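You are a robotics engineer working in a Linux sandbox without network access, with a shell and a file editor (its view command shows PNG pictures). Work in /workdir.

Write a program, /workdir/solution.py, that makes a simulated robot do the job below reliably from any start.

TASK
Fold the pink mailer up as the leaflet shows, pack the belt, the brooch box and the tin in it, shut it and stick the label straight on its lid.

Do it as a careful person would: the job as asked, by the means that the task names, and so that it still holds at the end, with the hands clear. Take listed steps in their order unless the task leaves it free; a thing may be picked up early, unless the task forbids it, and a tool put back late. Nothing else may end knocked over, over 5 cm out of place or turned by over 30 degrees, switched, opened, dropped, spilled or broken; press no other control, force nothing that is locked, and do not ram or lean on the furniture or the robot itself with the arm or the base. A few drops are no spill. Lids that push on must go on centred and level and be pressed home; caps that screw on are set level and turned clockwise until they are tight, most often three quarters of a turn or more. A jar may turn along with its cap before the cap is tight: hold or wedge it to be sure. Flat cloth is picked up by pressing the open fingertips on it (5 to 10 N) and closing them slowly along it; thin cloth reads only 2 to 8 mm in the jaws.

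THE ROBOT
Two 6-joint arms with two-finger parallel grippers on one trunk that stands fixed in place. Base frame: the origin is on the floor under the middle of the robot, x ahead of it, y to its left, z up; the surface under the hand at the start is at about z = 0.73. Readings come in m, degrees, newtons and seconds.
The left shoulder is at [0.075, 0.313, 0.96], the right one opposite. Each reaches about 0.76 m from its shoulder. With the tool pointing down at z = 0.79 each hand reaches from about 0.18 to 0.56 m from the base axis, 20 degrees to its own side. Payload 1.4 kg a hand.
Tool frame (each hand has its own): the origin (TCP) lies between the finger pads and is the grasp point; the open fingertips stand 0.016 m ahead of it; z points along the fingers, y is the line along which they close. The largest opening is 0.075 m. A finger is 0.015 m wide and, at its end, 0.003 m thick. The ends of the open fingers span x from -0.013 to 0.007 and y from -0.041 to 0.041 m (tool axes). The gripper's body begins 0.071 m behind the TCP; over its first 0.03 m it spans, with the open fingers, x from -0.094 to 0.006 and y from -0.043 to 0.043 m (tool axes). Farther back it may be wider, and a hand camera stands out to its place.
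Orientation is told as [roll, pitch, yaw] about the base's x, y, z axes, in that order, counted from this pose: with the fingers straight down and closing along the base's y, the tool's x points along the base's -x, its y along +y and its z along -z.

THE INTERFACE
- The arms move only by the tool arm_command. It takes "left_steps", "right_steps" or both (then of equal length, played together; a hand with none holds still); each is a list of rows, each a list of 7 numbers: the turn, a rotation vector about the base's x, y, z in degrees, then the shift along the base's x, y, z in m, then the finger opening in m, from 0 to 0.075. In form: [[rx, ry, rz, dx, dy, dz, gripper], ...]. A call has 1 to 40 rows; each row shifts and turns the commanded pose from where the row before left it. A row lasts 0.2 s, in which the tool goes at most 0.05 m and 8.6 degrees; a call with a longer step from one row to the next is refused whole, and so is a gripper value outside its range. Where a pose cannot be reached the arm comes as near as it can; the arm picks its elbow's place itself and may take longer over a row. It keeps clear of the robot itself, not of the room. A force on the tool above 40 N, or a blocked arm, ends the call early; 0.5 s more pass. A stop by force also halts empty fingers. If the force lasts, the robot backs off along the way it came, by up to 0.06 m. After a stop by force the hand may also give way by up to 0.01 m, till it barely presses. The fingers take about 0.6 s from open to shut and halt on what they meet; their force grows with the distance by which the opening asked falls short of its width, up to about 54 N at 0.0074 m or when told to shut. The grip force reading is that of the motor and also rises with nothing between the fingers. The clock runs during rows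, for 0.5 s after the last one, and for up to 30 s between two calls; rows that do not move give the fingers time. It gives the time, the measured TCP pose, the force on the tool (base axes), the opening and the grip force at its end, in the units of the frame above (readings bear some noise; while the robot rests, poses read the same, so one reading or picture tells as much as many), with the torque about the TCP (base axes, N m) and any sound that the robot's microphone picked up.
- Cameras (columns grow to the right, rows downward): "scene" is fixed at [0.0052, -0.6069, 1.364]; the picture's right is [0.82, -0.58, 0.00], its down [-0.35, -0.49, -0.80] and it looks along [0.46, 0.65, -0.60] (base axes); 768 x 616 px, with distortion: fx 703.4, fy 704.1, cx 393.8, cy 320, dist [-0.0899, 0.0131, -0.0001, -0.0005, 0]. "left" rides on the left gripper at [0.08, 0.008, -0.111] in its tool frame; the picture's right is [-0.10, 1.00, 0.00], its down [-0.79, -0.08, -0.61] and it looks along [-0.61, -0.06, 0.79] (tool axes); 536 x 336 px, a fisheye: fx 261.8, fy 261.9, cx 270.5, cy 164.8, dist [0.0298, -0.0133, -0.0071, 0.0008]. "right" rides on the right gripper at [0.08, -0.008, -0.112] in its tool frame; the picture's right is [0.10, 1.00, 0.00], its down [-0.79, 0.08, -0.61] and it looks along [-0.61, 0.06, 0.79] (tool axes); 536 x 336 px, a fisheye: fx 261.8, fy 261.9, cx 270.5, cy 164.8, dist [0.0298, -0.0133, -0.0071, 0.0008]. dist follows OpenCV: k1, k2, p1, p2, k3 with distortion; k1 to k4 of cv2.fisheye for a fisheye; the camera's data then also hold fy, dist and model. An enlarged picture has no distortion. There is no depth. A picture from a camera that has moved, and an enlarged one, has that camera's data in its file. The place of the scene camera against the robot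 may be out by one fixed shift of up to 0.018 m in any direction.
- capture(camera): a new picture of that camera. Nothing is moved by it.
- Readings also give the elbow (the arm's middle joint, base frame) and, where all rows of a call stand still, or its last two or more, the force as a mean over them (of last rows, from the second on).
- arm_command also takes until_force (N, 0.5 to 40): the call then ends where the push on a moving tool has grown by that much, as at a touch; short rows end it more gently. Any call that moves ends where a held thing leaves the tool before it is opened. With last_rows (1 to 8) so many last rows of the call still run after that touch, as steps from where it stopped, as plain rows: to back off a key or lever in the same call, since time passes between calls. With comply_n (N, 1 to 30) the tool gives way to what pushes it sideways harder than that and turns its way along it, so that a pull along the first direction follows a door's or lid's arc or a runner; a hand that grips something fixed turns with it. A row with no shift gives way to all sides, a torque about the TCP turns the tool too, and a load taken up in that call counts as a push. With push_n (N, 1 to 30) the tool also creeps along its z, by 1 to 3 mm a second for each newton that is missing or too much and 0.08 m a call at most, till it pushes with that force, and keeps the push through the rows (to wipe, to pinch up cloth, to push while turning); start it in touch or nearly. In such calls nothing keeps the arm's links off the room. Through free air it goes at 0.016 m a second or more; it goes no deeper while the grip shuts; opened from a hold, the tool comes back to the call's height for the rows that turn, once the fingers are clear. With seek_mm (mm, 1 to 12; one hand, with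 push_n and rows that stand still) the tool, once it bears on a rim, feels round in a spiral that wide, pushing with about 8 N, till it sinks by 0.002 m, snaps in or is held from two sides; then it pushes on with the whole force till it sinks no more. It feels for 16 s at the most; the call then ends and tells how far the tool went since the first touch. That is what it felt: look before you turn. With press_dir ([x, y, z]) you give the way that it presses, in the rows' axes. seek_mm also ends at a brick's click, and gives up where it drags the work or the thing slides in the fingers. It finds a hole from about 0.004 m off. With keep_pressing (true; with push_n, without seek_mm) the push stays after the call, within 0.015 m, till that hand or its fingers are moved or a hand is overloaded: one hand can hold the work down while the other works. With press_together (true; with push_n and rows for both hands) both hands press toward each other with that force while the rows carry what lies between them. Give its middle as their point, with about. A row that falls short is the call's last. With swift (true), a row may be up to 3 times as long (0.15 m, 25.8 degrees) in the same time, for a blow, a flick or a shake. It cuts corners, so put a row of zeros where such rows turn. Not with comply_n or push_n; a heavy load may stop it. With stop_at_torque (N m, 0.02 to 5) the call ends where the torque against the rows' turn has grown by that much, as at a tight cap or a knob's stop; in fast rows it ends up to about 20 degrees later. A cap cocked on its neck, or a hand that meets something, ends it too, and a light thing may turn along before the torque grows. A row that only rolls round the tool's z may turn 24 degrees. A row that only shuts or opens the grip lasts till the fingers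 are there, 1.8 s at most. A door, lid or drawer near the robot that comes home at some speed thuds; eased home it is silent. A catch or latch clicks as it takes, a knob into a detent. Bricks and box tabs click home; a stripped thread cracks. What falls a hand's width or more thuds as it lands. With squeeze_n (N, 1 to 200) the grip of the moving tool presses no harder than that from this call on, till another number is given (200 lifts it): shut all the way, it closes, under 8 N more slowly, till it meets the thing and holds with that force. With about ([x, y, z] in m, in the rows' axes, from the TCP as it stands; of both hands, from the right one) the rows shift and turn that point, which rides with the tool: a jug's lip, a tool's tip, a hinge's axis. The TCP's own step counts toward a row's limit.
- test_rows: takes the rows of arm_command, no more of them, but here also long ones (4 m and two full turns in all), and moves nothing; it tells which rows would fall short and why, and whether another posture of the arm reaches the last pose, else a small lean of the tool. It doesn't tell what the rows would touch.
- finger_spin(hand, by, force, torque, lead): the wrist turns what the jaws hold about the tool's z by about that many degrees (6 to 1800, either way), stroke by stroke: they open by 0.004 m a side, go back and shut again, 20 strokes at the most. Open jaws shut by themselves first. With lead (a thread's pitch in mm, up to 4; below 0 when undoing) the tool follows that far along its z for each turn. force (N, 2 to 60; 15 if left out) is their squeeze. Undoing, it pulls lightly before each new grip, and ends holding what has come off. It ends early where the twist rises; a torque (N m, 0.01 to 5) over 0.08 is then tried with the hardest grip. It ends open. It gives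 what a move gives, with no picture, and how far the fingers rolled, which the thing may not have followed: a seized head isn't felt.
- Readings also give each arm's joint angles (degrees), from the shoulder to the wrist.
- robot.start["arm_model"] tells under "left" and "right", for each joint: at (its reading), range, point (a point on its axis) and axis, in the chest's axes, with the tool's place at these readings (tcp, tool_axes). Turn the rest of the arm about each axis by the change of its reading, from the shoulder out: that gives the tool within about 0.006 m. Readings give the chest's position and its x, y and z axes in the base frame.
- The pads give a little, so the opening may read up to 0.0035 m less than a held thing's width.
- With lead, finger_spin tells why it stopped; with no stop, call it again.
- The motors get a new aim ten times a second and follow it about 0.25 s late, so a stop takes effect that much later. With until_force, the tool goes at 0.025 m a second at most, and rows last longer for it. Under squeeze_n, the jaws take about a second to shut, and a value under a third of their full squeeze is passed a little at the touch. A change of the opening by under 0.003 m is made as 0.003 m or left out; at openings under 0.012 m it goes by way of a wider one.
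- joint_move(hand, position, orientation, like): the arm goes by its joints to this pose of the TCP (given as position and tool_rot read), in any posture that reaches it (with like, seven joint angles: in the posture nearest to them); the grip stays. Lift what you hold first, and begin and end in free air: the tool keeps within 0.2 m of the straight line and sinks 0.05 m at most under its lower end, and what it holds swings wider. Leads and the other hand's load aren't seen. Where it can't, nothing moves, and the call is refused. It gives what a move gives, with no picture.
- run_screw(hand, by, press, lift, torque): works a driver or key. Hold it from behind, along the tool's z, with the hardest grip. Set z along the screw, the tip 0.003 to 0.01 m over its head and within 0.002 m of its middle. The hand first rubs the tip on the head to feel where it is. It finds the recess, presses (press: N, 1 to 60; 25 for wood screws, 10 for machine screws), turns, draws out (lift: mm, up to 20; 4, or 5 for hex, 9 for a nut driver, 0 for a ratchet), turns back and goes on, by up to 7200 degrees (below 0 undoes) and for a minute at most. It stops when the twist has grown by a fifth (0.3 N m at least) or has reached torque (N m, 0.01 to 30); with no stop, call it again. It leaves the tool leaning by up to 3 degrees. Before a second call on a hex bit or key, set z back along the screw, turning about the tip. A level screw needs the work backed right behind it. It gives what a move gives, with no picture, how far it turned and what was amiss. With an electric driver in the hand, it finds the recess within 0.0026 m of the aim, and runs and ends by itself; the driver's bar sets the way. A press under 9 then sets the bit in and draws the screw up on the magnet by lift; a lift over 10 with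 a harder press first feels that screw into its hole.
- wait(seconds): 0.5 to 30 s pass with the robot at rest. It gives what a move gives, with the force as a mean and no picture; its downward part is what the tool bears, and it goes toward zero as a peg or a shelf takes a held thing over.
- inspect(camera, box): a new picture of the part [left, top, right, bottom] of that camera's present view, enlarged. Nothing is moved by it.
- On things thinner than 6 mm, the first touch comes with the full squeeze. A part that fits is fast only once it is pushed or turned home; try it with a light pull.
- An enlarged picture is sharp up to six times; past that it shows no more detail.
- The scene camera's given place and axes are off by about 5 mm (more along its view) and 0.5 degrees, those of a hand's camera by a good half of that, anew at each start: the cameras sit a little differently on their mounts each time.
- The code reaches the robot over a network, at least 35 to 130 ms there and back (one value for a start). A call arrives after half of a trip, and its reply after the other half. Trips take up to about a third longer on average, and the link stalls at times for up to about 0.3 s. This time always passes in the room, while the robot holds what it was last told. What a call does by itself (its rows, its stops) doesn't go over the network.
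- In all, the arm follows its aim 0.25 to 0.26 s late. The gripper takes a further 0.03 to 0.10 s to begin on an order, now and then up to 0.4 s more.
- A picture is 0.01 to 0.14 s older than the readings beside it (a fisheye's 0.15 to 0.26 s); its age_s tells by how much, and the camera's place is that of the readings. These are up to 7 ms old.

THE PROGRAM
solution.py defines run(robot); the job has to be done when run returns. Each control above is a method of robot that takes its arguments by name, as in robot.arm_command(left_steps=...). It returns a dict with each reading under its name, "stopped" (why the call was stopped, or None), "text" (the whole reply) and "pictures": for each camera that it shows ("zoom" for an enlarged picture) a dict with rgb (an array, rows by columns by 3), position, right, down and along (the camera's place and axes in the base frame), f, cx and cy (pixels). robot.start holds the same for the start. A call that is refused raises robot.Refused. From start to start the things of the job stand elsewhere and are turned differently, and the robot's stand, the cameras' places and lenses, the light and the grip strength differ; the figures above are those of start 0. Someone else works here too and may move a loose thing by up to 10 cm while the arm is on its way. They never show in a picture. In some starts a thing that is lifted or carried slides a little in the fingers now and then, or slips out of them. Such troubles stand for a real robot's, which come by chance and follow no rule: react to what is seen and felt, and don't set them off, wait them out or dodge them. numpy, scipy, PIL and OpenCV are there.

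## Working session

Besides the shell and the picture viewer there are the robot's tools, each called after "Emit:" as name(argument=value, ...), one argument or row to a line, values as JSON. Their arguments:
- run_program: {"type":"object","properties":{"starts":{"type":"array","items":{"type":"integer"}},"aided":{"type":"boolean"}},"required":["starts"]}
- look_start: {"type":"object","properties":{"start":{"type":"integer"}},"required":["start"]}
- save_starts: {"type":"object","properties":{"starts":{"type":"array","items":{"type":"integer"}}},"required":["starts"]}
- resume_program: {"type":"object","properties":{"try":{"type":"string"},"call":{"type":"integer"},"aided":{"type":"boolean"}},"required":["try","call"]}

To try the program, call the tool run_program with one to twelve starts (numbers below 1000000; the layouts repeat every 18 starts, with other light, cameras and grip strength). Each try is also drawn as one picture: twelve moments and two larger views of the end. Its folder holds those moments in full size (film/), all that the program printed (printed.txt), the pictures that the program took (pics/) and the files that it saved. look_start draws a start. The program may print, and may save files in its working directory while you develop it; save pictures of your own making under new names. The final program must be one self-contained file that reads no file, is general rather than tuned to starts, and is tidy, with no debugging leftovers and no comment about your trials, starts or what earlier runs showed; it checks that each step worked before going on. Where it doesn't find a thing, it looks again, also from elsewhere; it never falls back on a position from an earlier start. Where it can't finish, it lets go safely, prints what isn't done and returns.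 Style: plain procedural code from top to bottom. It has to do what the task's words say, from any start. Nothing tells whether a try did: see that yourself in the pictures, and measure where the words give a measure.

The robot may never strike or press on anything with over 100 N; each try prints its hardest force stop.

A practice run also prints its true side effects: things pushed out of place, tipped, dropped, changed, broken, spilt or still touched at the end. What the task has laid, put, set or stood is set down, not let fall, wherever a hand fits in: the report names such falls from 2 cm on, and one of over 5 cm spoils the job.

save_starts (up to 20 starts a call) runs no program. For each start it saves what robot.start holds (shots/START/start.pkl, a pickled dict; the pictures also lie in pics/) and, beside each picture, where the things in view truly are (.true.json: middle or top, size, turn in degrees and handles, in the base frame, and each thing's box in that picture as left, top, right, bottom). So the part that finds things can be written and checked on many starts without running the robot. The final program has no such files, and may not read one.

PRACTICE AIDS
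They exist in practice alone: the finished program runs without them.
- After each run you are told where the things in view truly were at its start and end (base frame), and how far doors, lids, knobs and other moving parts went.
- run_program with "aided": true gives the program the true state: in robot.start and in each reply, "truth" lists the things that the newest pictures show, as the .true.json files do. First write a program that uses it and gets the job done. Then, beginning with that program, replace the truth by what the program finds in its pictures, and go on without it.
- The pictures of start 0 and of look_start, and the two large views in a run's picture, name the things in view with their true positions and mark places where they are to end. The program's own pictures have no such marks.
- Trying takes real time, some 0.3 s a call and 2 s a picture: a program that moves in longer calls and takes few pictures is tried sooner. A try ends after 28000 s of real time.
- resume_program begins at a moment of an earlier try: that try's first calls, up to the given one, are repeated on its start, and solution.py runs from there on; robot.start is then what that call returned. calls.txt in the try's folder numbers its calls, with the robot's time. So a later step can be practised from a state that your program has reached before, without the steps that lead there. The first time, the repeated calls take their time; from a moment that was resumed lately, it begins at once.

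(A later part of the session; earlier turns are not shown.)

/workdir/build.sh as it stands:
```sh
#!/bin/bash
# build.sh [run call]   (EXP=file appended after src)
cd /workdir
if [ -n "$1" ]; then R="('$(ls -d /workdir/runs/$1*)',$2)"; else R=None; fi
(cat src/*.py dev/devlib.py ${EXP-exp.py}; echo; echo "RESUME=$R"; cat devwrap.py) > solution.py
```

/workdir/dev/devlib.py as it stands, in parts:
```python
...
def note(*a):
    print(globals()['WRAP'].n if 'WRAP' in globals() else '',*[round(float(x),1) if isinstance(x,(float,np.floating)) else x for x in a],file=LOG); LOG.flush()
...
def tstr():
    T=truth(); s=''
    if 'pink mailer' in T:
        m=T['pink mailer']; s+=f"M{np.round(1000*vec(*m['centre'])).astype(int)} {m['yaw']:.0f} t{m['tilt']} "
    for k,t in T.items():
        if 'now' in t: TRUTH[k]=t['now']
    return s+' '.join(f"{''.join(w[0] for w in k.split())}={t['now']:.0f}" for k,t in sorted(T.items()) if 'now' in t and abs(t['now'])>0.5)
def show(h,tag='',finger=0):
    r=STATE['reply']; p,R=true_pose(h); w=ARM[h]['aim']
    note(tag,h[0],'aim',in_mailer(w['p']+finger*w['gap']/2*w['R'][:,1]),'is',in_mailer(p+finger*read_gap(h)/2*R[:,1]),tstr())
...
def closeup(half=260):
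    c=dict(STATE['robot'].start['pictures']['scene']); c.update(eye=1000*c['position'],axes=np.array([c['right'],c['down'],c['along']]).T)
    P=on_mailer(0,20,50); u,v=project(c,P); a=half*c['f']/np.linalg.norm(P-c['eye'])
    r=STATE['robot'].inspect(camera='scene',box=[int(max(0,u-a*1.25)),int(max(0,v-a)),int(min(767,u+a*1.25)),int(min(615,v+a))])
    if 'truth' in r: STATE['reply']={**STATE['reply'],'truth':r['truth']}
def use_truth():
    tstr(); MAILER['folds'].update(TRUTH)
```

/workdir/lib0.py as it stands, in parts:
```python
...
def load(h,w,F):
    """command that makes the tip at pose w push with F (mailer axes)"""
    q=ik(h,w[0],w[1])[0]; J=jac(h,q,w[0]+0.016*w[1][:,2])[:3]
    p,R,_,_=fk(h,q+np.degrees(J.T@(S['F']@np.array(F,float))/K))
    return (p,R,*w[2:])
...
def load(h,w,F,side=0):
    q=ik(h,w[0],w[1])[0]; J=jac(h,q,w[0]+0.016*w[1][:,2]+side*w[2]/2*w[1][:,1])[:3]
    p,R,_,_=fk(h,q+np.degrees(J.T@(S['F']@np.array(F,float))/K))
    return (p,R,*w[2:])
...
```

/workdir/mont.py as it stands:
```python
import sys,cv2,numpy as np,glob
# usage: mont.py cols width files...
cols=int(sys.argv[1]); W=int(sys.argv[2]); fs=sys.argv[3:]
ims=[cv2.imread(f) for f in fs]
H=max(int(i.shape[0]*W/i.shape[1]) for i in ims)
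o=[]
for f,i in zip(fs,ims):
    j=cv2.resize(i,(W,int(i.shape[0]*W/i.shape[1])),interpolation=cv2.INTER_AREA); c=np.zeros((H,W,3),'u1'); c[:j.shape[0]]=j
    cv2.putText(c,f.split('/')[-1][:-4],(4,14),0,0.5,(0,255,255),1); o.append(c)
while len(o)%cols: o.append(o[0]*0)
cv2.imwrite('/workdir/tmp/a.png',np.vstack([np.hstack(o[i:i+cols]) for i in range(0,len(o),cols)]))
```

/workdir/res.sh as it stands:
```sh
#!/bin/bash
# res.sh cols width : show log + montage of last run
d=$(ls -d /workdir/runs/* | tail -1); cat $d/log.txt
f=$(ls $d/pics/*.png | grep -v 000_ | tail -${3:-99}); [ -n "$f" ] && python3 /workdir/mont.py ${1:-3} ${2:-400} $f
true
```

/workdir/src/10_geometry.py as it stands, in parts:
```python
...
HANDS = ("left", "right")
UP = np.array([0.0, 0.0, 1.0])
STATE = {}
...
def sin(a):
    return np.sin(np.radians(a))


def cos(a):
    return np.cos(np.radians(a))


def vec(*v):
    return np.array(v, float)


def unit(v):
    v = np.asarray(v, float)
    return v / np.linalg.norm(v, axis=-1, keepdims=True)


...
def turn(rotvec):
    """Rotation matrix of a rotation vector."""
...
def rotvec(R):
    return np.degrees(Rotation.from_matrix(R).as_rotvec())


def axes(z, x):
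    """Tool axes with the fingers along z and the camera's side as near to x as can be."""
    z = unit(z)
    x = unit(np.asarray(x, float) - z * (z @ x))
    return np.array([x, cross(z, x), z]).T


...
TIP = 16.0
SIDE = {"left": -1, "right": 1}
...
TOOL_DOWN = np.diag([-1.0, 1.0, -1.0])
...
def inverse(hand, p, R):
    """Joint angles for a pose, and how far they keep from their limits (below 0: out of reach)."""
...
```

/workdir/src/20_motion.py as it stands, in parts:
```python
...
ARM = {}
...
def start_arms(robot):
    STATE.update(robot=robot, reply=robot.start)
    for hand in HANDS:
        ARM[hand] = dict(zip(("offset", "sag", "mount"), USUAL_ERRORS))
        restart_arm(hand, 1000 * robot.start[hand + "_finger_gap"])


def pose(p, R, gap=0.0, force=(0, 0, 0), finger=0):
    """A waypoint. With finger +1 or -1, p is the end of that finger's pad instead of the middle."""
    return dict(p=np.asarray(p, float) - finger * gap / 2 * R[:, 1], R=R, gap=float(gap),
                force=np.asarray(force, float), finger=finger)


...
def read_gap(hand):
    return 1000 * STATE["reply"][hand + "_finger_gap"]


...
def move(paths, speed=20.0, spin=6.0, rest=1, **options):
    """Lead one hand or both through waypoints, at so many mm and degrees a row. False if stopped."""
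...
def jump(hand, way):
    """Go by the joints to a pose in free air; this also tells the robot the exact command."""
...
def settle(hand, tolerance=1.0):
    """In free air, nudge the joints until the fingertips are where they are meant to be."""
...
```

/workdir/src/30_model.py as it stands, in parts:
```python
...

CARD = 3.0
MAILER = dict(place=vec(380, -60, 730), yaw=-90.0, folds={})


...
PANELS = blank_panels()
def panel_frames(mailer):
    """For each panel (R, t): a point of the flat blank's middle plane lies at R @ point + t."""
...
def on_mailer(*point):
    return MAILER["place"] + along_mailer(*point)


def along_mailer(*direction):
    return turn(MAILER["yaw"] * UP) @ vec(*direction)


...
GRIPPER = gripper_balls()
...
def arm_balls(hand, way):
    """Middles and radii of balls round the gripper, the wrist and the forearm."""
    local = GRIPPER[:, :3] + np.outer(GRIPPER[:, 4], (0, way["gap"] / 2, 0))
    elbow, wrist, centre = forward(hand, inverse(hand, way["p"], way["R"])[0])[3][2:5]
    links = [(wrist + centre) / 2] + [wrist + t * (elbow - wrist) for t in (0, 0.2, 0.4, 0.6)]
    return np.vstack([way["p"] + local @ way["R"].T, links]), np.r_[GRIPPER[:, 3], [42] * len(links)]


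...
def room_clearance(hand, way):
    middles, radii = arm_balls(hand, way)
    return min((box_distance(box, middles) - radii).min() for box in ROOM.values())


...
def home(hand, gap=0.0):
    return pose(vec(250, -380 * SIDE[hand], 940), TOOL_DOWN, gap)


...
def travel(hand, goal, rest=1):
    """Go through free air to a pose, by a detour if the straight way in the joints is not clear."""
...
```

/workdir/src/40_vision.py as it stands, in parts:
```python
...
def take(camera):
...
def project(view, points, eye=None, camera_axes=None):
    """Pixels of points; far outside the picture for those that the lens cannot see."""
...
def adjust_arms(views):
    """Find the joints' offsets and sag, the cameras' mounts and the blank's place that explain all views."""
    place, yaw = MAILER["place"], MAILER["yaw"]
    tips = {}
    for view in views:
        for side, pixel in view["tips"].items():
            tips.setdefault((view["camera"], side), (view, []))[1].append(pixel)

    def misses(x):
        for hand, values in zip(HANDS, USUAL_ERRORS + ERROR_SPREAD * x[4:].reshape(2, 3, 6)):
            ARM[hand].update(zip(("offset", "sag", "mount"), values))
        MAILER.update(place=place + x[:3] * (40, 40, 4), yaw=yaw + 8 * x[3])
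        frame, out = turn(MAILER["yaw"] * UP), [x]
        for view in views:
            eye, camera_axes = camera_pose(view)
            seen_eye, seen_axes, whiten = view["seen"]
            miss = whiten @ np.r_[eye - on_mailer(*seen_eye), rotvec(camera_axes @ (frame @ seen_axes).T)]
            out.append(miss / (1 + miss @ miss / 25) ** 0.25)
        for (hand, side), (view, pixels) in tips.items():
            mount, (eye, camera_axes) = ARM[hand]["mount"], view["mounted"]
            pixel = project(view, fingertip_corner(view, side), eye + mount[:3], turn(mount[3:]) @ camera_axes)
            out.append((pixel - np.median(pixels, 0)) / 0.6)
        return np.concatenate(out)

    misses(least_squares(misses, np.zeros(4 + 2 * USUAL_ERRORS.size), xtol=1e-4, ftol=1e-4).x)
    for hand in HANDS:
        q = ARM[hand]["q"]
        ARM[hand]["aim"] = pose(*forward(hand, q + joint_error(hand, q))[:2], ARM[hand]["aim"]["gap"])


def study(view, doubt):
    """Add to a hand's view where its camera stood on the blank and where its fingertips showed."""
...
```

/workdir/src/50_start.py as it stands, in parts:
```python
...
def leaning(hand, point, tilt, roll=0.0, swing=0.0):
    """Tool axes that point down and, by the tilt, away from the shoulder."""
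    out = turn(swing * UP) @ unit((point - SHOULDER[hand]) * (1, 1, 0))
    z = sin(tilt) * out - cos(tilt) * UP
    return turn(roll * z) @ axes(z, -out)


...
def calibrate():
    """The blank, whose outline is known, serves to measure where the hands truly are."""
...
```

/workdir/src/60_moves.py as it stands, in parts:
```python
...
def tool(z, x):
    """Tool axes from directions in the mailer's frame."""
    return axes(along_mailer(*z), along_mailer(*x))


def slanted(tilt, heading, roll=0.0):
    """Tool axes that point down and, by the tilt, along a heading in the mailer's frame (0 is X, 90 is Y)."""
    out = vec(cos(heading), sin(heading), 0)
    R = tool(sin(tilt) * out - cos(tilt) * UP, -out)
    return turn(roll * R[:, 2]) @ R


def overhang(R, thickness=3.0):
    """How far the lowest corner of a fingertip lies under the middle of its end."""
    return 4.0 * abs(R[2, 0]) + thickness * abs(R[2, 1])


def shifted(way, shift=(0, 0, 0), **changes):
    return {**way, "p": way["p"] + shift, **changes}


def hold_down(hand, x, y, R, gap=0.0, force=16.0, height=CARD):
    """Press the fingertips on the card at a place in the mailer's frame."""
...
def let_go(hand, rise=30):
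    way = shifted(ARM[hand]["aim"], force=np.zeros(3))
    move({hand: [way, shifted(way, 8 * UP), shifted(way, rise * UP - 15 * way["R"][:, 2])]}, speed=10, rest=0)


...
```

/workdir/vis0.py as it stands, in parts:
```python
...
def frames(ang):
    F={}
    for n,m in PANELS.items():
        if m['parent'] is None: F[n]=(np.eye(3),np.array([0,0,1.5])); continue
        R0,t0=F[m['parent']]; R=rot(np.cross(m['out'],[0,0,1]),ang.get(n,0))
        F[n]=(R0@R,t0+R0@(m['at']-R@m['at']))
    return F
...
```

```bash
cd /workdir && python3 -c "
import json,glob
f=glob.glob('shots/16/pics/*scene*.true.json')[0]
d=json.load(open(f)); d=d if isinstance(d,list) else d.get('things',d)
for t in d:
    if 'mailer' in t['name']: print({k:v for k,v in t.items() if k not in('box',)})
" | cut -c1-330
```

```text
{'name': 'pink mailer', 'centre': [0.414, -0.095, 0.731], 'size': [0.176, 0.108, 0.003], 'yaw': -99.0, 'tilt': 0, 'foot_top_z': [0.73, 0.733]}
{'name': 'pink mailer inside', 'top': [0.418, -0.096, 0.733], 'size': [0.132, 0.081], 'yaw': -99.0}
{'name': 'pink mailer right inner wall', 'centre': [0.384, -0.279, 0.731], 'handles': [[0.381, -0.301, 0.731]], 'moves': 'turns', 'axis': [-0.99, 0.16, 0.0], 'pivot': [0.389, -0.249, 0.731], 'now': 0.0, 'shut_open': [90.0, 0.0]}
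{'name': 'pink mailer right wall top', 'centre': [0.389, -0.246, 0.731], 'moves': 'turns', 'axis': [-0.99, 0.16, 0.0], 'pivot': [0.39, -0.243, 0.731], 'now': 0.0, 'shut_open': [90.0, 0.0]}
{'name': 'pink mailer right front ear', 'centre': [0.314, -0.189, 0.731], 'handles': [[0.315, -0.208, 0.731]], 'moves': 'turns', 'axis': [-0.99, 0.16, 0.0], 'pivot': [0.316, -0.166, 0.731], 'now': -0.0, 'shut_open': [90.0, 0.0]}
{'name': 'pink mailer right outer wall', 'centre': [0.395, -0.213, 0.731], 'moves': 'turns', 'axis': [-0.99, 0.16, 0.0], 'pivot': [0.4, -0.182, 0.731], 'now': -0.0, 'shut_open': [90.0, 0.0]}
{'name': 'pink mailer right back ear', 'centre': [0.478, -0.216, 0.731], 'handles': [[0.472, -0.233, 0.731]], 'moves': 'turns', 'axis': [-0.99, 0.16, 0.0], 'pivot': [0.484, -0.193, 0.731], 'now': 0.0, 'shut_open': [90.0, 0.0]}
```

```bash
cd /workdir && python3 -c "
import json,glob,numpy as np
np.set_printoptions(suppress=True,precision=1)
A={}
for f in glob.glob('shots/*/pics/*.true.json'):
    d=json.load(open(f)); d=d if isinstance(d,list) else d.get('things',d)
    m=[t for t in d if t['name']=='pink mailer']
    if not m: continue
    m=m[0]; ax=[t['axis'] for t in d if t['name'].endswith('right outer wall')]
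    a=np.radians(m['yaw']); R=np.array([[np.cos(a),-np.sin(a),0],[np.sin(a),np.cos(a),0],[0,0,1]]); c=np.array(m['centre'])
    for t in d:
        if t['name'].startswith('pink mailer ') and 'pivot' in t:
            e=A.setdefault(t['name'][12:],dict(p=[],c=[],h=[],s=t['shut_open']))
            e['p'].append((np.array(t['pivot'])-c)@R*1000); e['c'].append((np.array(t['centre'])-c)@R*1000)
            if 'handles' in t: e['h'].append((np.array(t['handles'])-c)@R*1000)
for k,e in sorted(A.items()): print(k,len(e['p']),'piv',np.mean(e['p'],0),'c',np.mean(e['c'],0),'h',np.mean(e['h'],0) if e['h'] else '',e['s'])
"
```

```text
back wall 36 piv [-0.  54.1  0. ] c [ 0.1 85.   0. ] h  [90.0, 0.0]
front wall 39 piv [  0.  -53.9   0. ] c [ -0.  -84.1   0. ] h  [90.0, 0.0]
left back ear 18 piv [-84.7  85.3   0. ] c [-108.6   83.3    0. ] h [[-126.7   79.7    0. ]] [90.0, 0.0]
left front ear 39 piv [-85.  -85.1   0. ] c [-108.9  -82.8    0. ] h [[-126.9  -79.1    0. ]] [90.0, 0.0]
left inner wall 18 piv [-156.    -0.1    0. ] c [-186.2    0.1    0. ] h [[-208.5   -0.2    0. ]] [90.0, 0.0]
left outer wall 39 piv [-88.3   0.3   0. ] c [-119.     0.2    0. ] h  [90.0, 0.0]
left wall top 30 piv [-149.2   -0.     0. ] c [-152.9    0.1    0. ] h  [90.0, 0.0]
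lid 3 piv [ -0.9 115.6   0. ] c [ -1.7 168.3   0. ] h  [90.0, 0.0]
right back ear 42 piv [85.  85.2  0. ] c [108.8  83.1   0. ] h [[126.9  79.2   0. ]] [90.0, 0.0]
right front ear 45 piv [ 84.8 -85.3   0. ] c [108.5 -83.2   0. ] h [[126.9 -79.4   0. ]] [90.0, 0.0]
right inner wall 33 piv [156.3  -0.1   0. ] c [186.2  -0.1   0. ] h [[208.5  -0.5   0. ]] [90.0, 0.0]
right lid wing 6 piv [ 76.9 166.5   0. ] c [ 98.8 168.2   0. ] h [[120.9 178.6   0. ]] [90.0, 0.0]
right outer wall 42 piv [88.4  0.1  0. ] c [119.1  -0.    0. ] h  [90.0, 0.0]
right wall top 42 piv [149.3  -0.1   0. ] c [153.   -0.2   0. ] h  [90.0, 0.0]
```

```bash
cd /workdir && sed -i 's/x\[:3\] \* (40, 40, 4)/x[:3] * (40, 40, 0.7)/' src/40_vision.py && python3 - <<'E'
import re
s=open('src/40_vision.py').read()
s=s.replace('''    place, yaw = MAILER["place"], MAILER["yaw"]
    tips''','''    place, yaw = vec(*MAILER["place"][:2], TABLE), MAILER["yaw"]
    tips''')
open('src/40_vision.py','w').write(s)
s=open('src/30_model.py').read()
s=s.replace('''CARD = 3.0
MAILER = dict(place=vec(380, -60, 730)''','''CARD = 3.0
TABLE = 730.0
MAILER = dict(place=vec(380, -60, TABLE)''')
open('src/30_model.py','w').write(s)
E
cat > exp.py <<'E'
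def relook(h='right'):
    p=on_mailer(60*SIDE[h],-70,120); travel(h,pose(p,leaning(h,p,10,0,-15*SIDE[h])),rest=2); v=take(h); ok=study(v,6)
    se,sA,_=v['seen']; Rm=v['axes']@sA.T; MAILER['yaw']=rotvec(Rm)[2]; pl=v['eye']-Rm@se; MAILER['place']=vec(pl[0],pl[1],MAILER['place'][2]); note('look',pl,rotvec(Rm))
def drag(place,yaw,F=5):
    for h in HANDS: hold_down(h,115*SIDE[h],0,slanted(30,90+40*SIDE[h]),0,F)
    c=MAILER['place']; d=vec(*place,c[2])-c; Q=turn((yaw-MAILER['yaw'])*UP); P={}
    for h in HANDS:
        w=ARM[h]['aim']; p=c+d+Q@(w['p']-c); f=w['force']+0.9*F*unit(p-w['p'])
        P[h]=[shifted(w,force=f),shifted(w,p=p,force=f,R=Q@w['R']),shifted(w,p=p,R=Q@w['R'])]
    move(P,speed=5,spin=2)
    MAILER.update(place=c+d,yaw=yaw)
    for h in HANDS: let_go(h)
    travel('left',home('left'))
    relook()
def hook2(hand,crease,out,length,R,top,gap=40.,grip=6.,down=5.,press=11.,away=4.):
    crease, out = on_mailer(*crease, 0), along_mailer(*out, 0)
    finger = int(np.sign(out @ R[:, 1]))
    def at(radius, angle, lift=0.0, force=(0, 0, 0)):
        spoke = cos(angle) * out + sin(angle) * UP
        return pose(crease + radius * spoke + (overhang(R) + lift) * UP, R, gap, force, finger)
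    travel(hand, at(length + away, 0, 25), rest=0)
    move({hand: at(length + away, 0, 5)}, speed=8)
    settle(hand)
    move({hand: at(length + away, 0, -2)}, speed=3,rest=0)
    move({hand: at(length + away, 0, 0, -down * UP)}, speed=3)
    show(hand, "land", finger)
    move({hand: [at(length, 0, 0, -press * out - down * UP)]}, speed=3)
    show(hand, "pressed", finger)
    move({hand: [at(length, 0, 0, -grip * out)]})
    move({hand: [at(length, a, 0, -grip * (cos(a) * out + sin(a) * UP)) for a in np.arange(0, top + 1, 4.0)]}, speed=4)
    show(hand, "top", finger)
    w=shifted(ARM[hand]['aim'],force=np.zeros(3)); move({hand:[w,shifted(w,25*out),shifted(w,30*out+40*UP)]},speed=10); use_truth()
def run(robot):
    start_arms(robot)
    views=calibrate()
    for h in HANDS: jump(h,home(h))
    drag((350,-30),-90.)
    L,Rr='left','right'
    hold_down(Rr,30,85,slanted(35,150),force=20)
    hook2(L,(-85,80),(-1,0),49.3,tool((sin(10),0,-1),(0,-1,0)),40)
    let_go(Rr); hold_down(Rr,30,-85,slanted(35,170),force=20)
    hook2(L,(-85,-80),(-1,0),49.3,tool((sin(10),sin(20),-1),(0,-1,0)),40)
    let_go(Rr); hold_down(Rr,0,178,slanted(40,125),force=20)
    hook2(L,(-77.5,178),(-1,0),51,tool((sin(10),sin(15),-1),(0,-1,0)),40)
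    let_go(Rr); travel(L,home(L)); hold_down(Rr,-40,0,slanted(40,170),force=20)
    hook2(L,(-156.3,0),(-1,0),58.3,tool((sin(10),0,-1),(0,-1,0)),40)
    let_go(Rr); travel(L,home(L)); closeup(); note(tstr())
E
./build.sh 018 73
```

```text
(no output)
```

Emit:
resume_program(
  try="018_start16",
  call=73,
  aided=true,
)

```text
start 16: the program crashed; ended at 144 s after 62 calls; force stops 0; side effects: order box front is still touched; picture: runs/020_start16/film.png
truly, at the start (base frame, m): pink mailer middle [0.414, -0.095, 0.731], turned -99.0 degrees; belt middle [0.361, 0.319, 0.744], turned -96.0 degrees; pink mailer inside top [0.418, -0.096, 0.733], turned -99.0 degrees; brooch box middle [0.44, 0.311, 0.744], turned -92.0 degrees; tin middle [0.52, 0.304, 0.744], turned -96.0 degrees; label middle [0.493, -0.339, 0.805], turned -94.0 degrees; pink mailer right inner wall middle [0.384, -0.279, 0.731], turned to 0.0 degrees (shut 90.0, open 0.0); order tray middle [0.44, 0.311, 0.736], turned -96.0 degrees; pink mailer right wall top middle [0.389, -0.246, 0.731], turned to 0.0 degrees (shut 90.0, open 0.0); label feeder middle [0.538, -0.342, 0.767], turned -94.0 degrees; pink mailer right front ear middle [0.314, -0.189, 0.731], turned to -0.0 degrees (shut 90.0, open 0.0); pink mailer right outer wall middle [0.395, -0.213, 0.731], turned to -0.0 degrees (shut 90.0, open 0.0); pink mailer right back ear middle [0.478, -0.216, 0.731], turned to 0.0 degrees (shut 90.0, open 0.0)
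truly, at the end (base frame, m): pink mailer middle [0.365, -0.041, 0.732], turned -93.0 degrees; belt middle [0.361, 0.319, 0.744], turned -96.0 degrees; pink mailer inside top [0.369, -0.041, 0.733], turned -93.0 degrees; brooch box middle [0.44, 0.311, 0.744], turned -92.0 degrees; tin middle [0.52, 0.304, 0.744], turned -96.0 degrees; label middle [0.493, -0.339, 0.805], turned -94.0 degrees; pink mailer front wall middle [0.281, -0.037, 0.731], turned to 0.0 degrees (shut 90.0, open 0.0); pink mailer right front ear middle [0.276, -0.145, 0.731], turned to 0.0 degrees (shut 90.0, open 0.0); pink mailer left back ear middle [0.453, 0.063, 0.732], turned to 0.1 degrees (shut 90.0, open 0.0); pink mailer right outer wall middle [0.359, -0.16, 0.732], turned to 0.0 degrees (shut 90.0, open 0.0); pink mailer left wall top middle [0.372, 0.112, 0.732], turned to 0.2 degrees (shut 90.0, open 0.0); pink mailer left outer wall middle [0.371, 0.078, 0.732], turned to 0.0 degrees (shut 90.0, open 0.0); pink mailer left inner wall middle [0.374, 0.145, 0.732], turned to -0.0 degrees (shut 90.0, open 0.0); pink mailer left lid wing middle [0.537, 0.05, 0.732], turned to 0.1 degrees (shut 90.0, open 0.0); pink mailer right wall top middle [0.357, -0.194, 0.732], turned to 0.2 degrees (shut 90.0, open 0.0); pink mailer left front ear middle [0.287, 0.072, 0.732], turned to 0.0 degrees (shut 90.0, open 0.0)
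truly, parts that move: pink mailer right inner wall turns from 90 (shut) to 0 (open) degrees: 0 at the start, 0 to 0 on the way, -0 at the end; pink mailer right wall top turns from 90 (shut) to 0 (open) degrees: 0 at the start, 0 to 0.2 on the way, 0.2 at the end; pink mailer right front ear turns from 90 (shut) to 0 (open) degrees: -0 at the start, -0 to -0 on the way, 0 at the end; pink mailer right outer wall turns from 90 (shut) to 0 (open) degrees: -0 at the start, -0 to -0 on the way, 0 at the end; pink mailer right back ear turns from 90 (shut) to 0 (open) degrees: 0 at the start, 0 to 0.1 on the way, 0.1 at the end; pink mailer front wall turns from 90 (shut) to 0 (open) degrees: 0 at the start, 0 to 0 on the way, 0 at the end; pink mailer left inner wall turns from 90 (shut) to 0 (open) degrees: 0 at the start, 0 to 0 on the way, -0 at the end; pink mailer right lid wing turns from 90 (shut) to 0 (open) degrees: 0 at the start, 0 to 0.1 on the way, 0.1 at the end
replay differs 20 [0. 0. 0. 0. 0. 0.]
replay differs 26 [0. 0. 0. 0. 0. 0.]
replay differs 35 [0. 0. 0. 0. 0. 0.]
replay differs 41 [0. 0. 0. 0. 0. 0.]
replay differs 43 [0. 0. 0. 0. 0. 0.]
replay differs 52 [0. 0. 0. 0. 0. 0.]
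replay differs 73 [0.1 0.1 0.  0.  0.  0. ]
Traceback (most recent call last):
  File "solution.py", line 960, in run
    _run(W())
    ~~~~^^^^^
  File "solution.py", line 917, in run
    hook2(L,(-85,-80),(-1,0),49.3,tool((sin(10),sin(20),-1),(0,-1,0)),40)
    ~~~~~^^^^^^^^^^^^^^^^^^^^^^^^^^^^^^^^^^^^^^^^^^^^^^^^^^^^^^^^^^^^^^^^
  File "solution.py", line 896, in hook2
    travel(hand, at(length + away, 0, 25), rest=0)
    ~~~~~~^^^^^^^^^^^^^^^^^^^^^^^^^^^^^^^^^^^^^^^^
  File "solution.py", line 489, in travel
    if not move({hand: ways}, speed=45, spin=8.3, rest=rest):
           ~~~~^^^^^^^^^^^^^^^^^^^^^^^^^^^^^^^^^^^^^^^^^^^^^
  File "solution.py", line 262, in move
    return send(rows, **options)
  File "solution.py", line 236, in send
    raise Failed("the arms cannot make a move: " + verdict)
<run_path>.Failed: the arms cannot make a move: left hand would fall short: row 17 (row 17: the arm would meet the robot's body; short by 0.011 m and 1.0 degrees; no clear posture reaches the last pose from here; it does with the tool turned by [-9.0, 10.0, -6.0] degrees about the base axes)
```

```bash
cd /workdir && ./res.sh 2 600 1 | cut -c1-260
```

```text
41 calibration views right 10
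73 calibration views left 10
73 calibrated [409.3 -88.6 730.8] -97.9 [(array([-2.3, -0.1,  1.1,  2.3, -2.1,  0.7]), array([-0.6,  1.5,  1.4, -0.1, -0.4,  0.2])), (array([ 1.5, -0.9,  0.4, -0.7,  1.3,  1.3]), array([-3.5,  2.4,  2.7, -0. , -0.2, -0.1]))]
81 hold l aim [-115.   -0.    5.] is [-113.3   -1.6    2.3] M[414 -95 731] -99 t0 
87 hold r aim [115.   0.   5.] is [112.9   1.7   4.7] M[414 -95 731] -99 t0 
98 look [357.9 -34.7 731.5] [  0.1   0.2 -91.5]
104 hold r aim [30.  85.   5.3] is [31.7 82.7  1.6] M[364 -42 732] -93 t0 
114 settle left 3 [ 0.3  0.7 -0.2]
118 land l aim [-138.3   80.     0.5] is [-139.    79.7   -4.5] M[364 -42 732] -93 t0 
120 pressed l aim [-134.3   80.     0.5] is [-126.5   79.    -3.4] M[364 -42 732] -93 t0 
124 top l aim [-122.8   80.    32.2] is [-100.5   74.6   28. ] M[364 -42 732] -93 t0 
134 hold r aim [ 30.  -85.    5.3] is [ 33.  -87.8   2.4] M[365 -41 732] -93 t0 
135 SHORT left hand would fall short: row 17 (row 17: the arm would meet the robot's body; short by 0.011 m and 1.0 degrees; no clear posture reaches the last pose from here; it does with the tool turned by [-9.0, 10.0, -6.0] degrees about the base axes)
```

```bash
cd /workdir && cat >> dev/devlib.py <<'E'
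def tipzoom(h,finger,half=36):
    r=STATE['robot']; g=read_gap(h)
    c=r.start['pictures'][h]; p0=1000*vec(*r.start[h+'_position']); R0=Rotation.from_euler("xyz", r.start[h + "_tool_rot"], degrees=True).as_matrix() @ TOOL_DOWN
    p0=p0+TIP*R0[:,2]; u,v=project(c,p0+R0@vec(0,finger*g/2,0),1000*c['position'],np.array([c['right'],c['down'],c['along']]).T)
    a=r.inspect(camera=h,box=[int(u-half*1.3),int(v-half),int(u+half*1.3),int(v+half)])
    if 'truth' in a: STATE['reply']={**STATE['reply'],'truth':a['truth']}
E
python3 - <<'E'
s=open('exp.py').read()
s=s.replace('''    settle(hand)
    move({hand: at(length + away, 0, -2)}, speed=3,rest=0)''','''    settle(hand); tipzoom(hand,finger)
    move({hand: at(length + away, 0, -2)}, speed=3,rest=1); show(hand, "touch", finger); tipzoom(hand,finger)''')
s=s.replace('''show(hand, "land", finger)''','''show(hand, "land", finger); tipzoom(hand,finger)''')
s=s.replace('''show(hand, "pressed", finger)''','''show(hand, "pressed", finger); tipzoom(hand,finger)''')
s=s.replace('''    move({hand: [at(length, 0, 0, -grip * out)]})
''','''    move({hand: [at(length, 0, 0, -grip * out)]}); show(hand, "eased", finger); tipzoom(hand,finger)
    move({hand: [at(length, 6, 0, -grip * out)]}); show(hand, "6deg", finger); tipzoom(hand,finger)
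    return
''')
s=s.replace('''    let_go(Rr); hold_down(Rr,30,-85''','''    return
    let_go(Rr); hold_down(Rr,30,-85''')
open('exp.py','w').write(s)
E
./build.sh 020 114
```

```text
(no output)
```

Emit:
resume_program(
  try="020_start16",
  call=114,
  aided=true,
)

```text
start 16: the program ran to its end; ended at 137 s after 16 calls; force stops 0; side effects: order box back is still touched; order box left back ear is still touched; picture: runs/021_start16/film.png
truly, at the start (base frame, m): pink mailer middle [0.414, -0.095, 0.731], turned -99.0 degrees; belt middle [0.361, 0.319, 0.744], turned -96.0 degrees; pink mailer inside top [0.418, -0.096, 0.733], turned -99.0 degrees; brooch box middle [0.44, 0.311, 0.744], turned -92.0 degrees; tin middle [0.52, 0.304, 0.744], turned -96.0 degrees; label middle [0.493, -0.339, 0.805], turned -94.0 degrees; pink mailer right inner wall middle [0.384, -0.279, 0.731], turned to 0.0 degrees (shut 90.0, open 0.0); order tray middle [0.44, 0.311, 0.736], turned -96.0 degrees; pink mailer right wall top middle [0.389, -0.246, 0.731], turned to 0.0 degrees (shut 90.0, open 0.0); label feeder middle [0.538, -0.342, 0.767], turned -94.0 degrees; pink mailer right front ear middle [0.314, -0.189, 0.731], turned to -0.0 degrees (shut 90.0, open 0.0); pink mailer right outer wall middle [0.395, -0.213, 0.731], turned to -0.0 degrees (shut 90.0, open 0.0); pink mailer right back ear middle [0.478, -0.216, 0.731], turned to 0.0 degrees (shut 90.0, open 0.0)
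truly, at the end (base frame, m): pink mailer middle [0.364, -0.042, 0.732], turned -93.0 degrees; belt middle [0.361, 0.319, 0.744], turned -96.0 degrees; pink mailer inside top [0.368, -0.042, 0.733], turned -93.0 degrees; brooch box middle [0.44, 0.311, 0.744], turned -92.0 degrees; tin middle [0.52, 0.304, 0.744], turned -96.0 degrees; label middle [0.493, -0.339, 0.805], turned -94.0 degrees; pink mailer left back ear middle [0.452, 0.062, 0.738], turned to 15.6 degrees (shut 90.0, open 0.0); pink mailer back wall middle [0.449, -0.046, 0.731], turned to 0.0 degrees (shut 90.0, open 0.0); pink mailer right back ear middle [0.442, -0.154, 0.732], turned to 0.1 degrees (shut 90.0, open 0.0); pink mailer left outer wall middle [0.37, 0.077, 0.732], turned to 0.0 degrees (shut 90.0, open 0.0); pink mailer left wall top middle [0.371, 0.111, 0.732], turned to 0.2 degrees (shut 90.0, open 0.0); pink mailer left lid wing middle [0.536, 0.049, 0.732], turned to 0.1 degrees (shut 90.0, open 0.0); pink mailer lid middle [0.531, -0.05, 0.731], turned to 0.1 degrees (shut 90.0, open 0.0); pink mailer right lid wing middle [0.527, -0.149, 0.732], turned to 0.1 degrees (shut 90.0, open 0.0); pink mailer left inner wall middle [0.373, 0.144, 0.732], turned to -0.0 degrees (shut 90.0, open 0.0); pink mailer right outer wall middle [0.358, -0.16, 0.732], turned to 0.0 degrees (shut 90.0, open 0.0)
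truly, parts that move: pink mailer right inner wall turns from 90 (shut) to 0 (open) degrees: 0 at the start, 0 to 0 on the way, -0 at the end; pink mailer right wall top turns from 90 (shut) to 0 (open) degrees: 0 at the start, 0 to 0.2 on the way, 0.2 at the end; pink mailer right front ear turns from 90 (shut) to 0 (open) degrees: -0 at the start, -0 to -0 on the way, 0 at the end; pink mailer right outer wall turns from 90 (shut) to 0 (open) degrees: -0 at the start, -0 to -0 on the way, 0 at the end; pink mailer right back ear turns from 90 (shut) to 0 (open) degrees: 0 at the start, 0 to 0.1 on the way, 0.1 at the end; pink mailer front wall turns from 90 (shut) to 0 (open) degrees: 0 at the start, 0 to 0 on the way, 0 at the end; pink mailer left inner wall turns from 90 (shut) to 0 (open) degrees: 0 at the start, 0 to 0 on the way, -0 at the end; pink mailer right lid wing turns from 90 (shut) to 0 (open) degrees: 0 at the start, 0 to 0.1 on the way, 0.1 at the end
replay differs 20 [0. 0. 0. 0. 0. 0.]
replay differs 26 [0. 0. 0. 0. 0. 0.]
replay differs 35 [0. 0. 0. 0. 0. 0.]
replay differs 41 [0. 0. 0. 0. 0. 0.]
replay differs 43 [0. 0. 0. 0. 0. 0.]
replay differs 52 [0. 0. 0. 0. 0. 0.]
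replay differs 73 [0.1 0.1 0.  0.  0.  0. ]
```

```bash
cd /workdir && ./res.sh 3 500 6 | tail -7 | cut -c1-260
```

```text
104 hold r aim [30.  85.   5.3] is [31.7 82.7  1.6] M[364 -42 732] -93 t0 
114 settle left 3 [ 0.3  0.7 -0.2]
117 touch l aim [-138.3   80.    -1.5] is [-137.4   81.7   -0.7] M[364 -42 732] -93 t0 
120 land l aim [-138.3   80.     0.5] is [-138.3   79.3   -4.6] M[364 -42 732] -93 t0 
123 pressed l aim [-134.3   80.     0.5] is [-126.2   78.2   -3.3] M[364 -42 732] -93 t0 
126 eased l aim [-134.3   80.     0.5] is [-128.8   78.4   -2.1] M[364 -42 732] -93 t0 lbe=1
129 6deg l aim [-134.    80.     5.7] is [-127.6   78.8   10.2] M[364 -42 732] -93 t0 lbe=16
```

View /workdir/tmp/a.png

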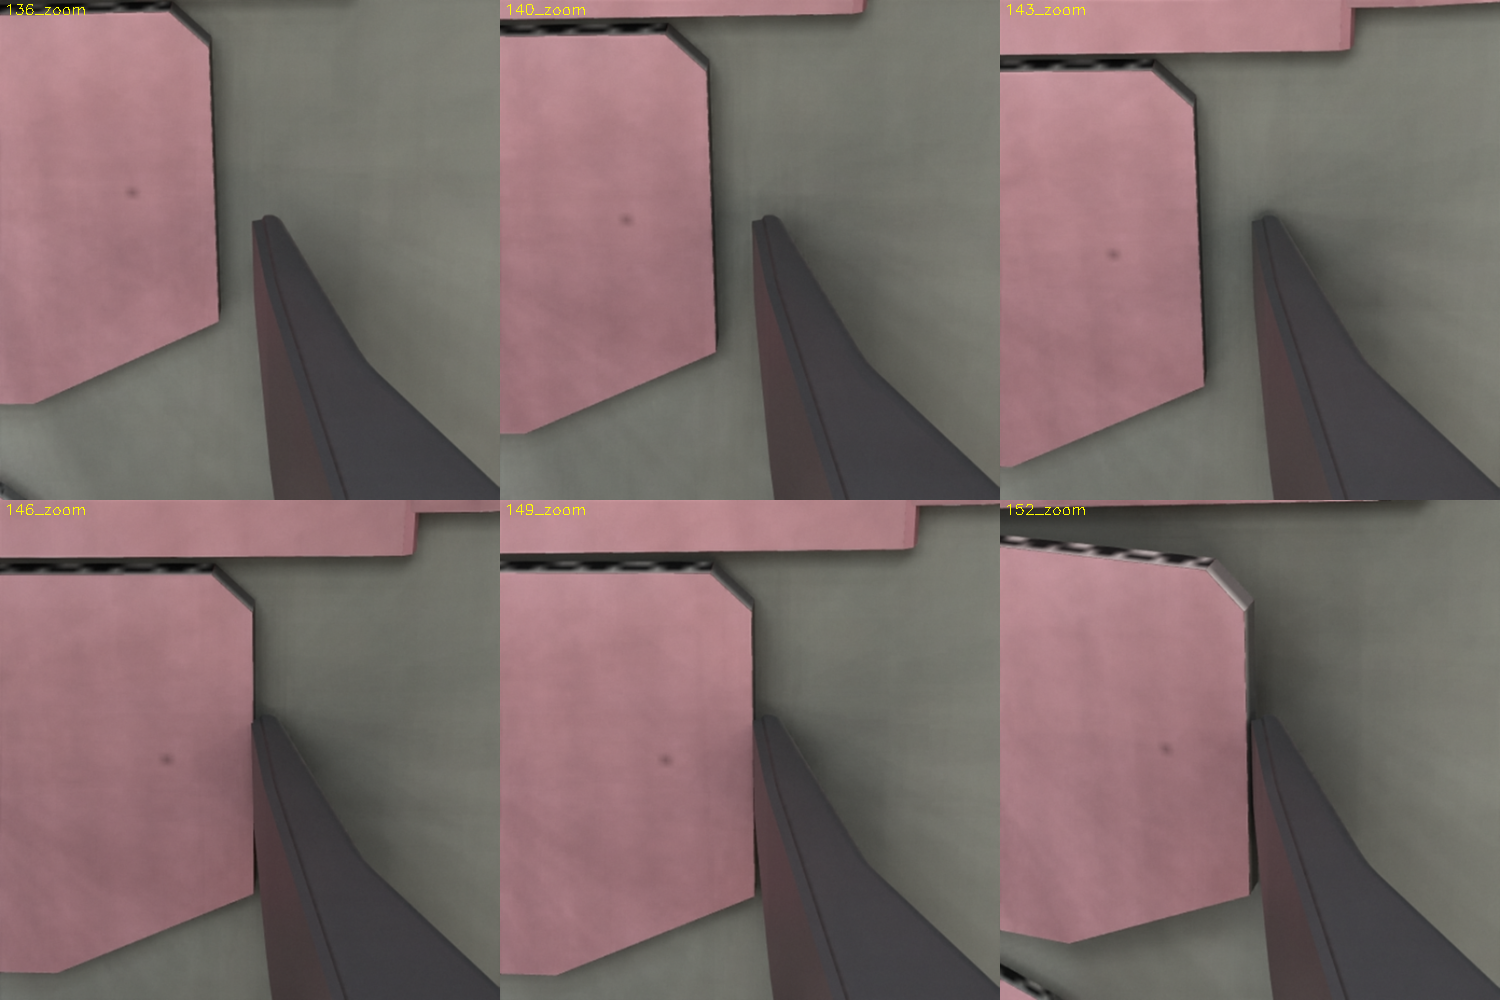

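```bash
cd /workdir && cat >> dev/devlib.py <<'E'
def pause(s):
    STATE['reply']=STATE['robot'].wait(seconds=s)
E
python3 - <<'E'
s=open('exp.py').read()
s=s.replace('''tipzoom(hand,finger)
    return
''','''tipzoom(hand,finger)
    for k in range(2): pause(2); show(hand,'wait',finger)
    tipzoom(hand,finger)
    for a in range(12,60,6):
        move({hand: [at(length, a, 0, -grip * (cos(a) * out + sin(a) * UP))]},speed=3); show(hand, a, finger)
        if a in(18,30,42): tipzoom(hand,finger)
    return
''')
open('exp.py','w').write(s)
E
./build.sh 021 130
```

```text
(no output)
```

Emit:
resume_program(
  try="021_start16",
  call=130,
  aided=true,
)

```text
start 16: the program ran to its end; ended at 158 s after 22 calls; force stops 0; side effects: order box back is still touched; order box left back ear is still touched; picture: runs/022_start16/film.png
truly, at the start (base frame, m): pink mailer middle [0.414, -0.095, 0.731], turned -99.0 degrees; belt middle [0.361, 0.319, 0.744], turned -96.0 degrees; pink mailer inside top [0.418, -0.096, 0.733], turned -99.0 degrees; brooch box middle [0.44, 0.311, 0.744], turned -92.0 degrees; tin middle [0.52, 0.304, 0.744], turned -96.0 degrees; label middle [0.493, -0.339, 0.805], turned -94.0 degrees; pink mailer right inner wall middle [0.384, -0.279, 0.731], turned to 0.0 degrees (shut 90.0, open 0.0); order tray middle [0.44, 0.311, 0.736], turned -96.0 degrees; pink mailer right wall top middle [0.389, -0.246, 0.731], turned to 0.0 degrees (shut 90.0, open 0.0); label feeder middle [0.538, -0.342, 0.767], turned -94.0 degrees; pink mailer right front ear middle [0.314, -0.189, 0.731], turned to -0.0 degrees (shut 90.0, open 0.0); pink mailer right outer wall middle [0.395, -0.213, 0.731], turned to -0.0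 degrees (shut 90.0, open 0.0); pink mailer right back ear middle [0.478, -0.216, 0.731], turned to 0.0 degrees (shut 90.0, open 0.0)
truly, at the end (base frame, m): pink mailer middle [0.364, -0.042, 0.732], turned -93.0 degrees; belt middle [0.361, 0.319, 0.744], turned -96.0 degrees; pink mailer inside top [0.368, -0.042, 0.733], turned -93.0 degrees; brooch box middle [0.44, 0.311, 0.744], turned -92.0 degrees; tin middle [0.52, 0.304, 0.744], turned -96.0 degrees; label middle [0.493, -0.339, 0.805], turned -94.0 degrees; pink mailer left back ear middle [0.452, 0.054, 0.75], turned to 50.7 degrees (shut 90.0, open 0.0); pink mailer back wall middle [0.449, -0.046, 0.731], turned to 0.0 degrees (shut 90.0, open 0.0); pink mailer right back ear middle [0.442, -0.154, 0.732], turned to 0.1 degrees (shut 90.0, open 0.0); pink mailer lid middle [0.531, -0.05, 0.731], turned to 0.1 degrees (shut 90.0, open 0.0); pink mailer left outer wall middle [0.37, 0.077, 0.732], turned to 0.0 degrees (shut 90.0, open 0.0); pink mailer left lid wing middle [0.536, 0.049, 0.732], turned to 0.1 degrees (shut 90.0, open 0.0); pink mailer right lid wing middle [0.527, -0.149, 0.732], turned to 0.1 degrees (shut 90.0, open 0.0); pink mailer left wall top middle [0.372, 0.111, 0.732], turned to 0.2 degrees (shut 90.0, open 0.0); pink mailer right outer wall middle [0.358, -0.161, 0.732], turned to 0.0 degrees (shut 90.0, open 0.0); pink mailer left inner wall middle [0.373, 0.144, 0.732], turned to -0.0 degrees (shut 90.0, open 0.0)
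truly, parts that move: pink mailer right inner wall turns from 90 (shut) to 0 (open) degrees: 0 at the start, 0 to 0 on the way, 0 at the end; pink mailer right wall top turns from 90 (shut) to 0 (open) degrees: 0 at the start, 0 to 0 on the way, 0 at the end; pink mailer right front ear turns from 90 (shut) to 0 (open) degrees: -0 at the start, -0 to -0 on the way, -0 at the end; pink mailer right outer wall turns from 90 (shut) to 0 (open) degrees: -0 at the start, -0 to -0 on the way, 0 at the end; pink mailer right back ear turns from 90 (shut) to 0 (open) degrees: 0 at the start, 0 to 0.1 on the way, 0.1 at the end; pink mailer left back ear turns from 90 (shut) to 0 (open) degrees: 0.1 at the start, 0.1 to 50.7 on the way, 50.7 at the end; pink mailer back wall turns from 90 (shut) to 0 (open) degrees: 0 at the start, 0 to 0 on the way, 0 at the end; pink mailer left outer wall turns from 90 (shut) to 0 (open) degrees: 0 at the start, 0 to 0 on the way, 0 at the end
replay differs 20 [0. 0. 0. 0. 0. 0.]
replay differs 26 [0. 0. 0. 0. 0. 0.]
replay differs 35 [0. 0. 0. 0. 0. 0.]
replay differs 41 [0. 0. 0. 0. 0. 0.]
replay differs 43 [0. 0. 0. 0. 0. 0.]
replay differs 52 [0. 0. 0. 0. 0. 0.]
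replay differs 73 [0.1 0.1 0.  0.  0.  0. ]
```

```bash
cd /workdir && ./res.sh 4 380 4 | tail -11 | cut -c1-260
```

```text
129 6deg l aim [-134.    80.     5.7] is [-127.6   78.8   10.2] M[364 -42 732] -93 t0 lbe=16
131 wait l aim [-134.    80.     5.7] is [-127.3   78.9   10.6] M[364 -42 732] -93 t0 lbe=16
132 wait l aim [-134.    80.     5.7] is [-127.3   78.9   10.7] M[364 -42 732] -93 t0 lbe=16
135 12 l aim [-133.2   80.    10.8] is [-126.5   78.8   13.3] M[364 -42 732] -93 t0 lbe=19
137 18 l aim [-131.9   80.    15.7] is [-125.8   78.6   15.7] M[364 -42 732] -93 t0 lbe=22
140 24 l aim [-130.    80.    20.6] is [-125.4   78.6   16.6] M[364 -42 732] -93 t0 lbe=23
142 30 l aim [-127.7   80.    25.2] is [-122.7   78.5   22.4] M[364 -42 732] -93 t0 lbe=31
145 36 l aim [-124.9   80.    29.5] is [-120.8   78.6   25. ] M[364 -42 732] -93 t0 lbe=34
147 42 l aim [-121.6   80.    33.5] is [-119.6   78.7   26.8] M[364 -42 732] -93 t0 lbe=37
150 48 l aim [-118.    80.    37.2] is [-115.4   78.6   32.2] M[364 -42 732] -93 t0 lbe=46
152 54 l aim [-114.    80.    40.4] is [-112.1   78.6   35.1] M[364 -42 732] -93 t0 lbe=51
```

View /workdir/tmp/a.png

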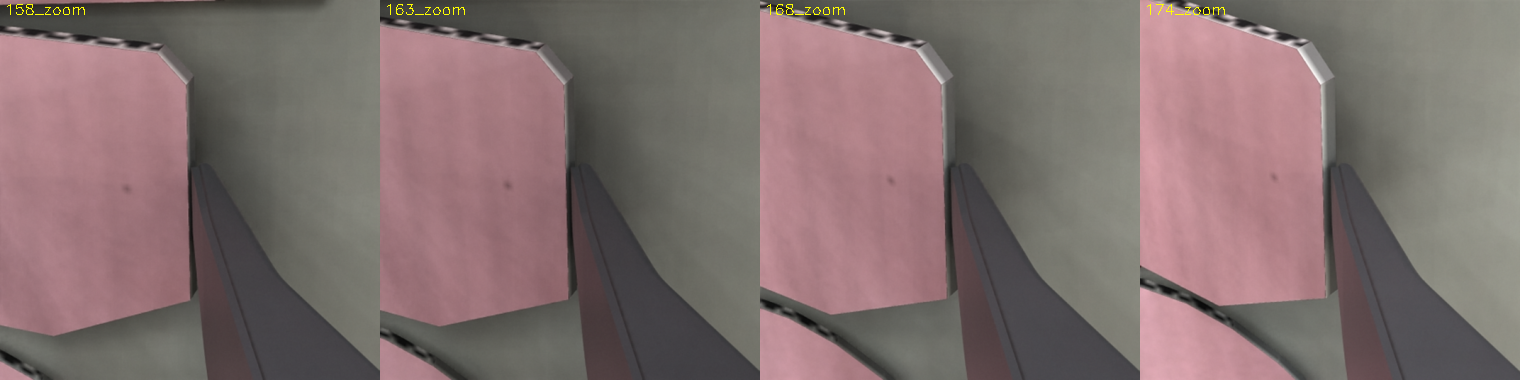

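```bash
cd /workdir
cat > dev/lib.py <<'E'
import glob,sys
exec(''.join(open(f).read() for f in sorted(glob.glob('/workdir/src/*.py'))))
np.set_printoptions(suppress=True,linewidth=200,precision=1)
def note(*a): pass
def show(*a): pass
E
cat > dev/s_back.py <<'E'
exec(open('/workdir/dev/lib.py').read())
import itertools
def skip_tip_clearance(hand,way,frames,skip):
    m,r=arm_balls(hand,way); keep=np.r_[GRIPPER[:,2]<-25,[True]*5]; 
    least=(m[keep,2]-TABLE-CARD-r[keep]).min(); least=min(least,(m[:,2]-TABLE-r).min()+4)
    for name,(R,t) in frames.items():
        if name==skip: continue
        o,l=PANELS[name]['outline'],(m-t)@R
        a=np.maximum(np.maximum(o.min(0)-l[:,:2],l[:,:2]-o.max(0)),0)
        least=min(least,(np.hypot(np.linalg.norm(a,axis=1),l[:,2])-r).min()-1.5)
    return least
for x0,y0 in((350,0),(390,-60),(350,40)):
  MAILER.update(place=vec(x0,y0,TABLE),yaw=-90)
  for hand in('left',):
    s=SIDE[hand]
    for panel,pt in((hand+' back ear',(118,85)),(hand+' lid wing',(108,175))):
      res=[]
      for slant in range(-45,46,15):
        for cam in(1,-1):
          out=[]
          for th in(0,20,40,60,80,100,120,135,150,165):
            best=(-99,)
            for p in range(-30,46,15):
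              for lam in((0,-20) if 'wing' in panel and th>40 else (0,)):
                MAILER['folds']={'back wall':th,'lid':lam,panel:p}
                F=panel_frames(MAILER); R,t=F[panel]
                z=R@vec(-s*cos(slant),sin(slant),0); x=cam*R@vec(s*sin(slant),cos(slant),0)
                w=pose(R@vec(s*pt[0],pt[1],0)+t,axes(z,x),3)
                m=inverse(hand,w['p'],w['R'])[1]
                sc=min(m,skip_tip_clearance(hand,w,F,panel),room_clearance(hand,w)-10) if m>-5 else m
                best=max(best,(min(sc,8)-abs(p)/100,p,lam))
            out.append(best)
          n=next((i for i,b in enumerate(out) if b[0]<2),len(out))
          res.append((n,slant,cam,' '.join(f"{b[0]:.0f}/{b[1] if len(b)>1 else ''}" for b in out)))
      for r in sorted(res,reverse=True)[:3]: print(x0,y0,panel,*r)
E
python3 dev/s_back.py
```

```text
350 0 left back ear 4 -15 -1 8/30 8/30 8/30 8/45 -12/-15 -9/-15 -6/-15 -5/-15 -5/-15 -6/-15
350 0 left back ear 3 0 -1 8/30 8/30 8/45 -12/45 -13/15 -42/15 -32/0 -17/0 -5/0 -39/0
350 0 left back ear 2 30 -1 8/30 8/45 -27/45 -59/45 -75/30 -84/45 -75/-30 -60/-15 -31/-30 -21/-15
350 0 left lid wing 5 0 -1 8/30 8/15 8/15 8/15 8/15 1/15 -14/0 -27/0 -42/0 -41/-30
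350 0 left lid wing 4 15 -1 8/30 8/15 8/30 8/30 -5/45 -51/30 -38/-30 -18/-15 -20/-15 -9/0
350 0 left lid wing 2 45 -1 8/45 7/45 -28/45 -29/45 -58/-30 -70/-30 -73/-15 -56/-30 -35/-30 -14/-30
390 -60 left back ear 4 -15 -1 5/45 8/30 8/30 8/45 -18/45 -11/30 -12/-30 -3/-15 5/-15 5/-15
390 -60 left back ear 3 0 -1 8/30 8/30 8/45 -12/45 -6/15 -8/0 -14/0 -18/0 -17/-15 -18/-15
390 -60 left back ear 2 30 -1 8/30 8/45 -12/45 -42/45 -54/-15 -68/30 -71/45 -66/-30 -50/-30 -31/-30
390 -60 left lid wing 5 15 -1 8/30 8/15 8/30 8/15 6/45 -34/30 -48/-30 -28/-15 -37/-15 -32/-15
390 -60 left lid wing 4 30 -1 8/30 8/30 8/45 8/45 -25/45 -57/45 -76/30 -52/-30 -28/-30 -7/-15
390 -60 left lid wing 2 45 -1 8/45 7/45 -14/45 -15/45 -38/-30 -54/-30 -70/-30 -78/-15 -53/-30 -24/-30
350 40 left back ear 4 -15 -1 8/30 8/30 8/30 8/45 -18/45 -20/30 -17/15 -27/-15 -28/-15 -20/0
350 40 left back ear 3 0 -1 8/30 8/30 8/45 -12/45 -23/30 -50/15 -32/0 -17/0 -6/0 -39/0
350 40 left back ear 2 30 -1 8/30 8/45 -29/45 -62/45 -76/-15 -83/0 -72/0 -57/-15 -32/-30 -21/-30
350 40 left lid wing 6 0 -1 8/30 8/15 8/15 8/15 8/15 8/15 -32/0 -17/0 -7/0 -7/0
350 40 left lid wing 4 15 -1 8/30 8/15 8/30 8/30 -5/45 -56/30 -36/-15 -18/-15 -15/-15 -11/-15
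350 40 left lid wing 2 45 -1 8/45 6/45 -30/45 -32/45 -61/-30 -73/-30 -68/0 -53/-15 -33/-30 -13/-30
```

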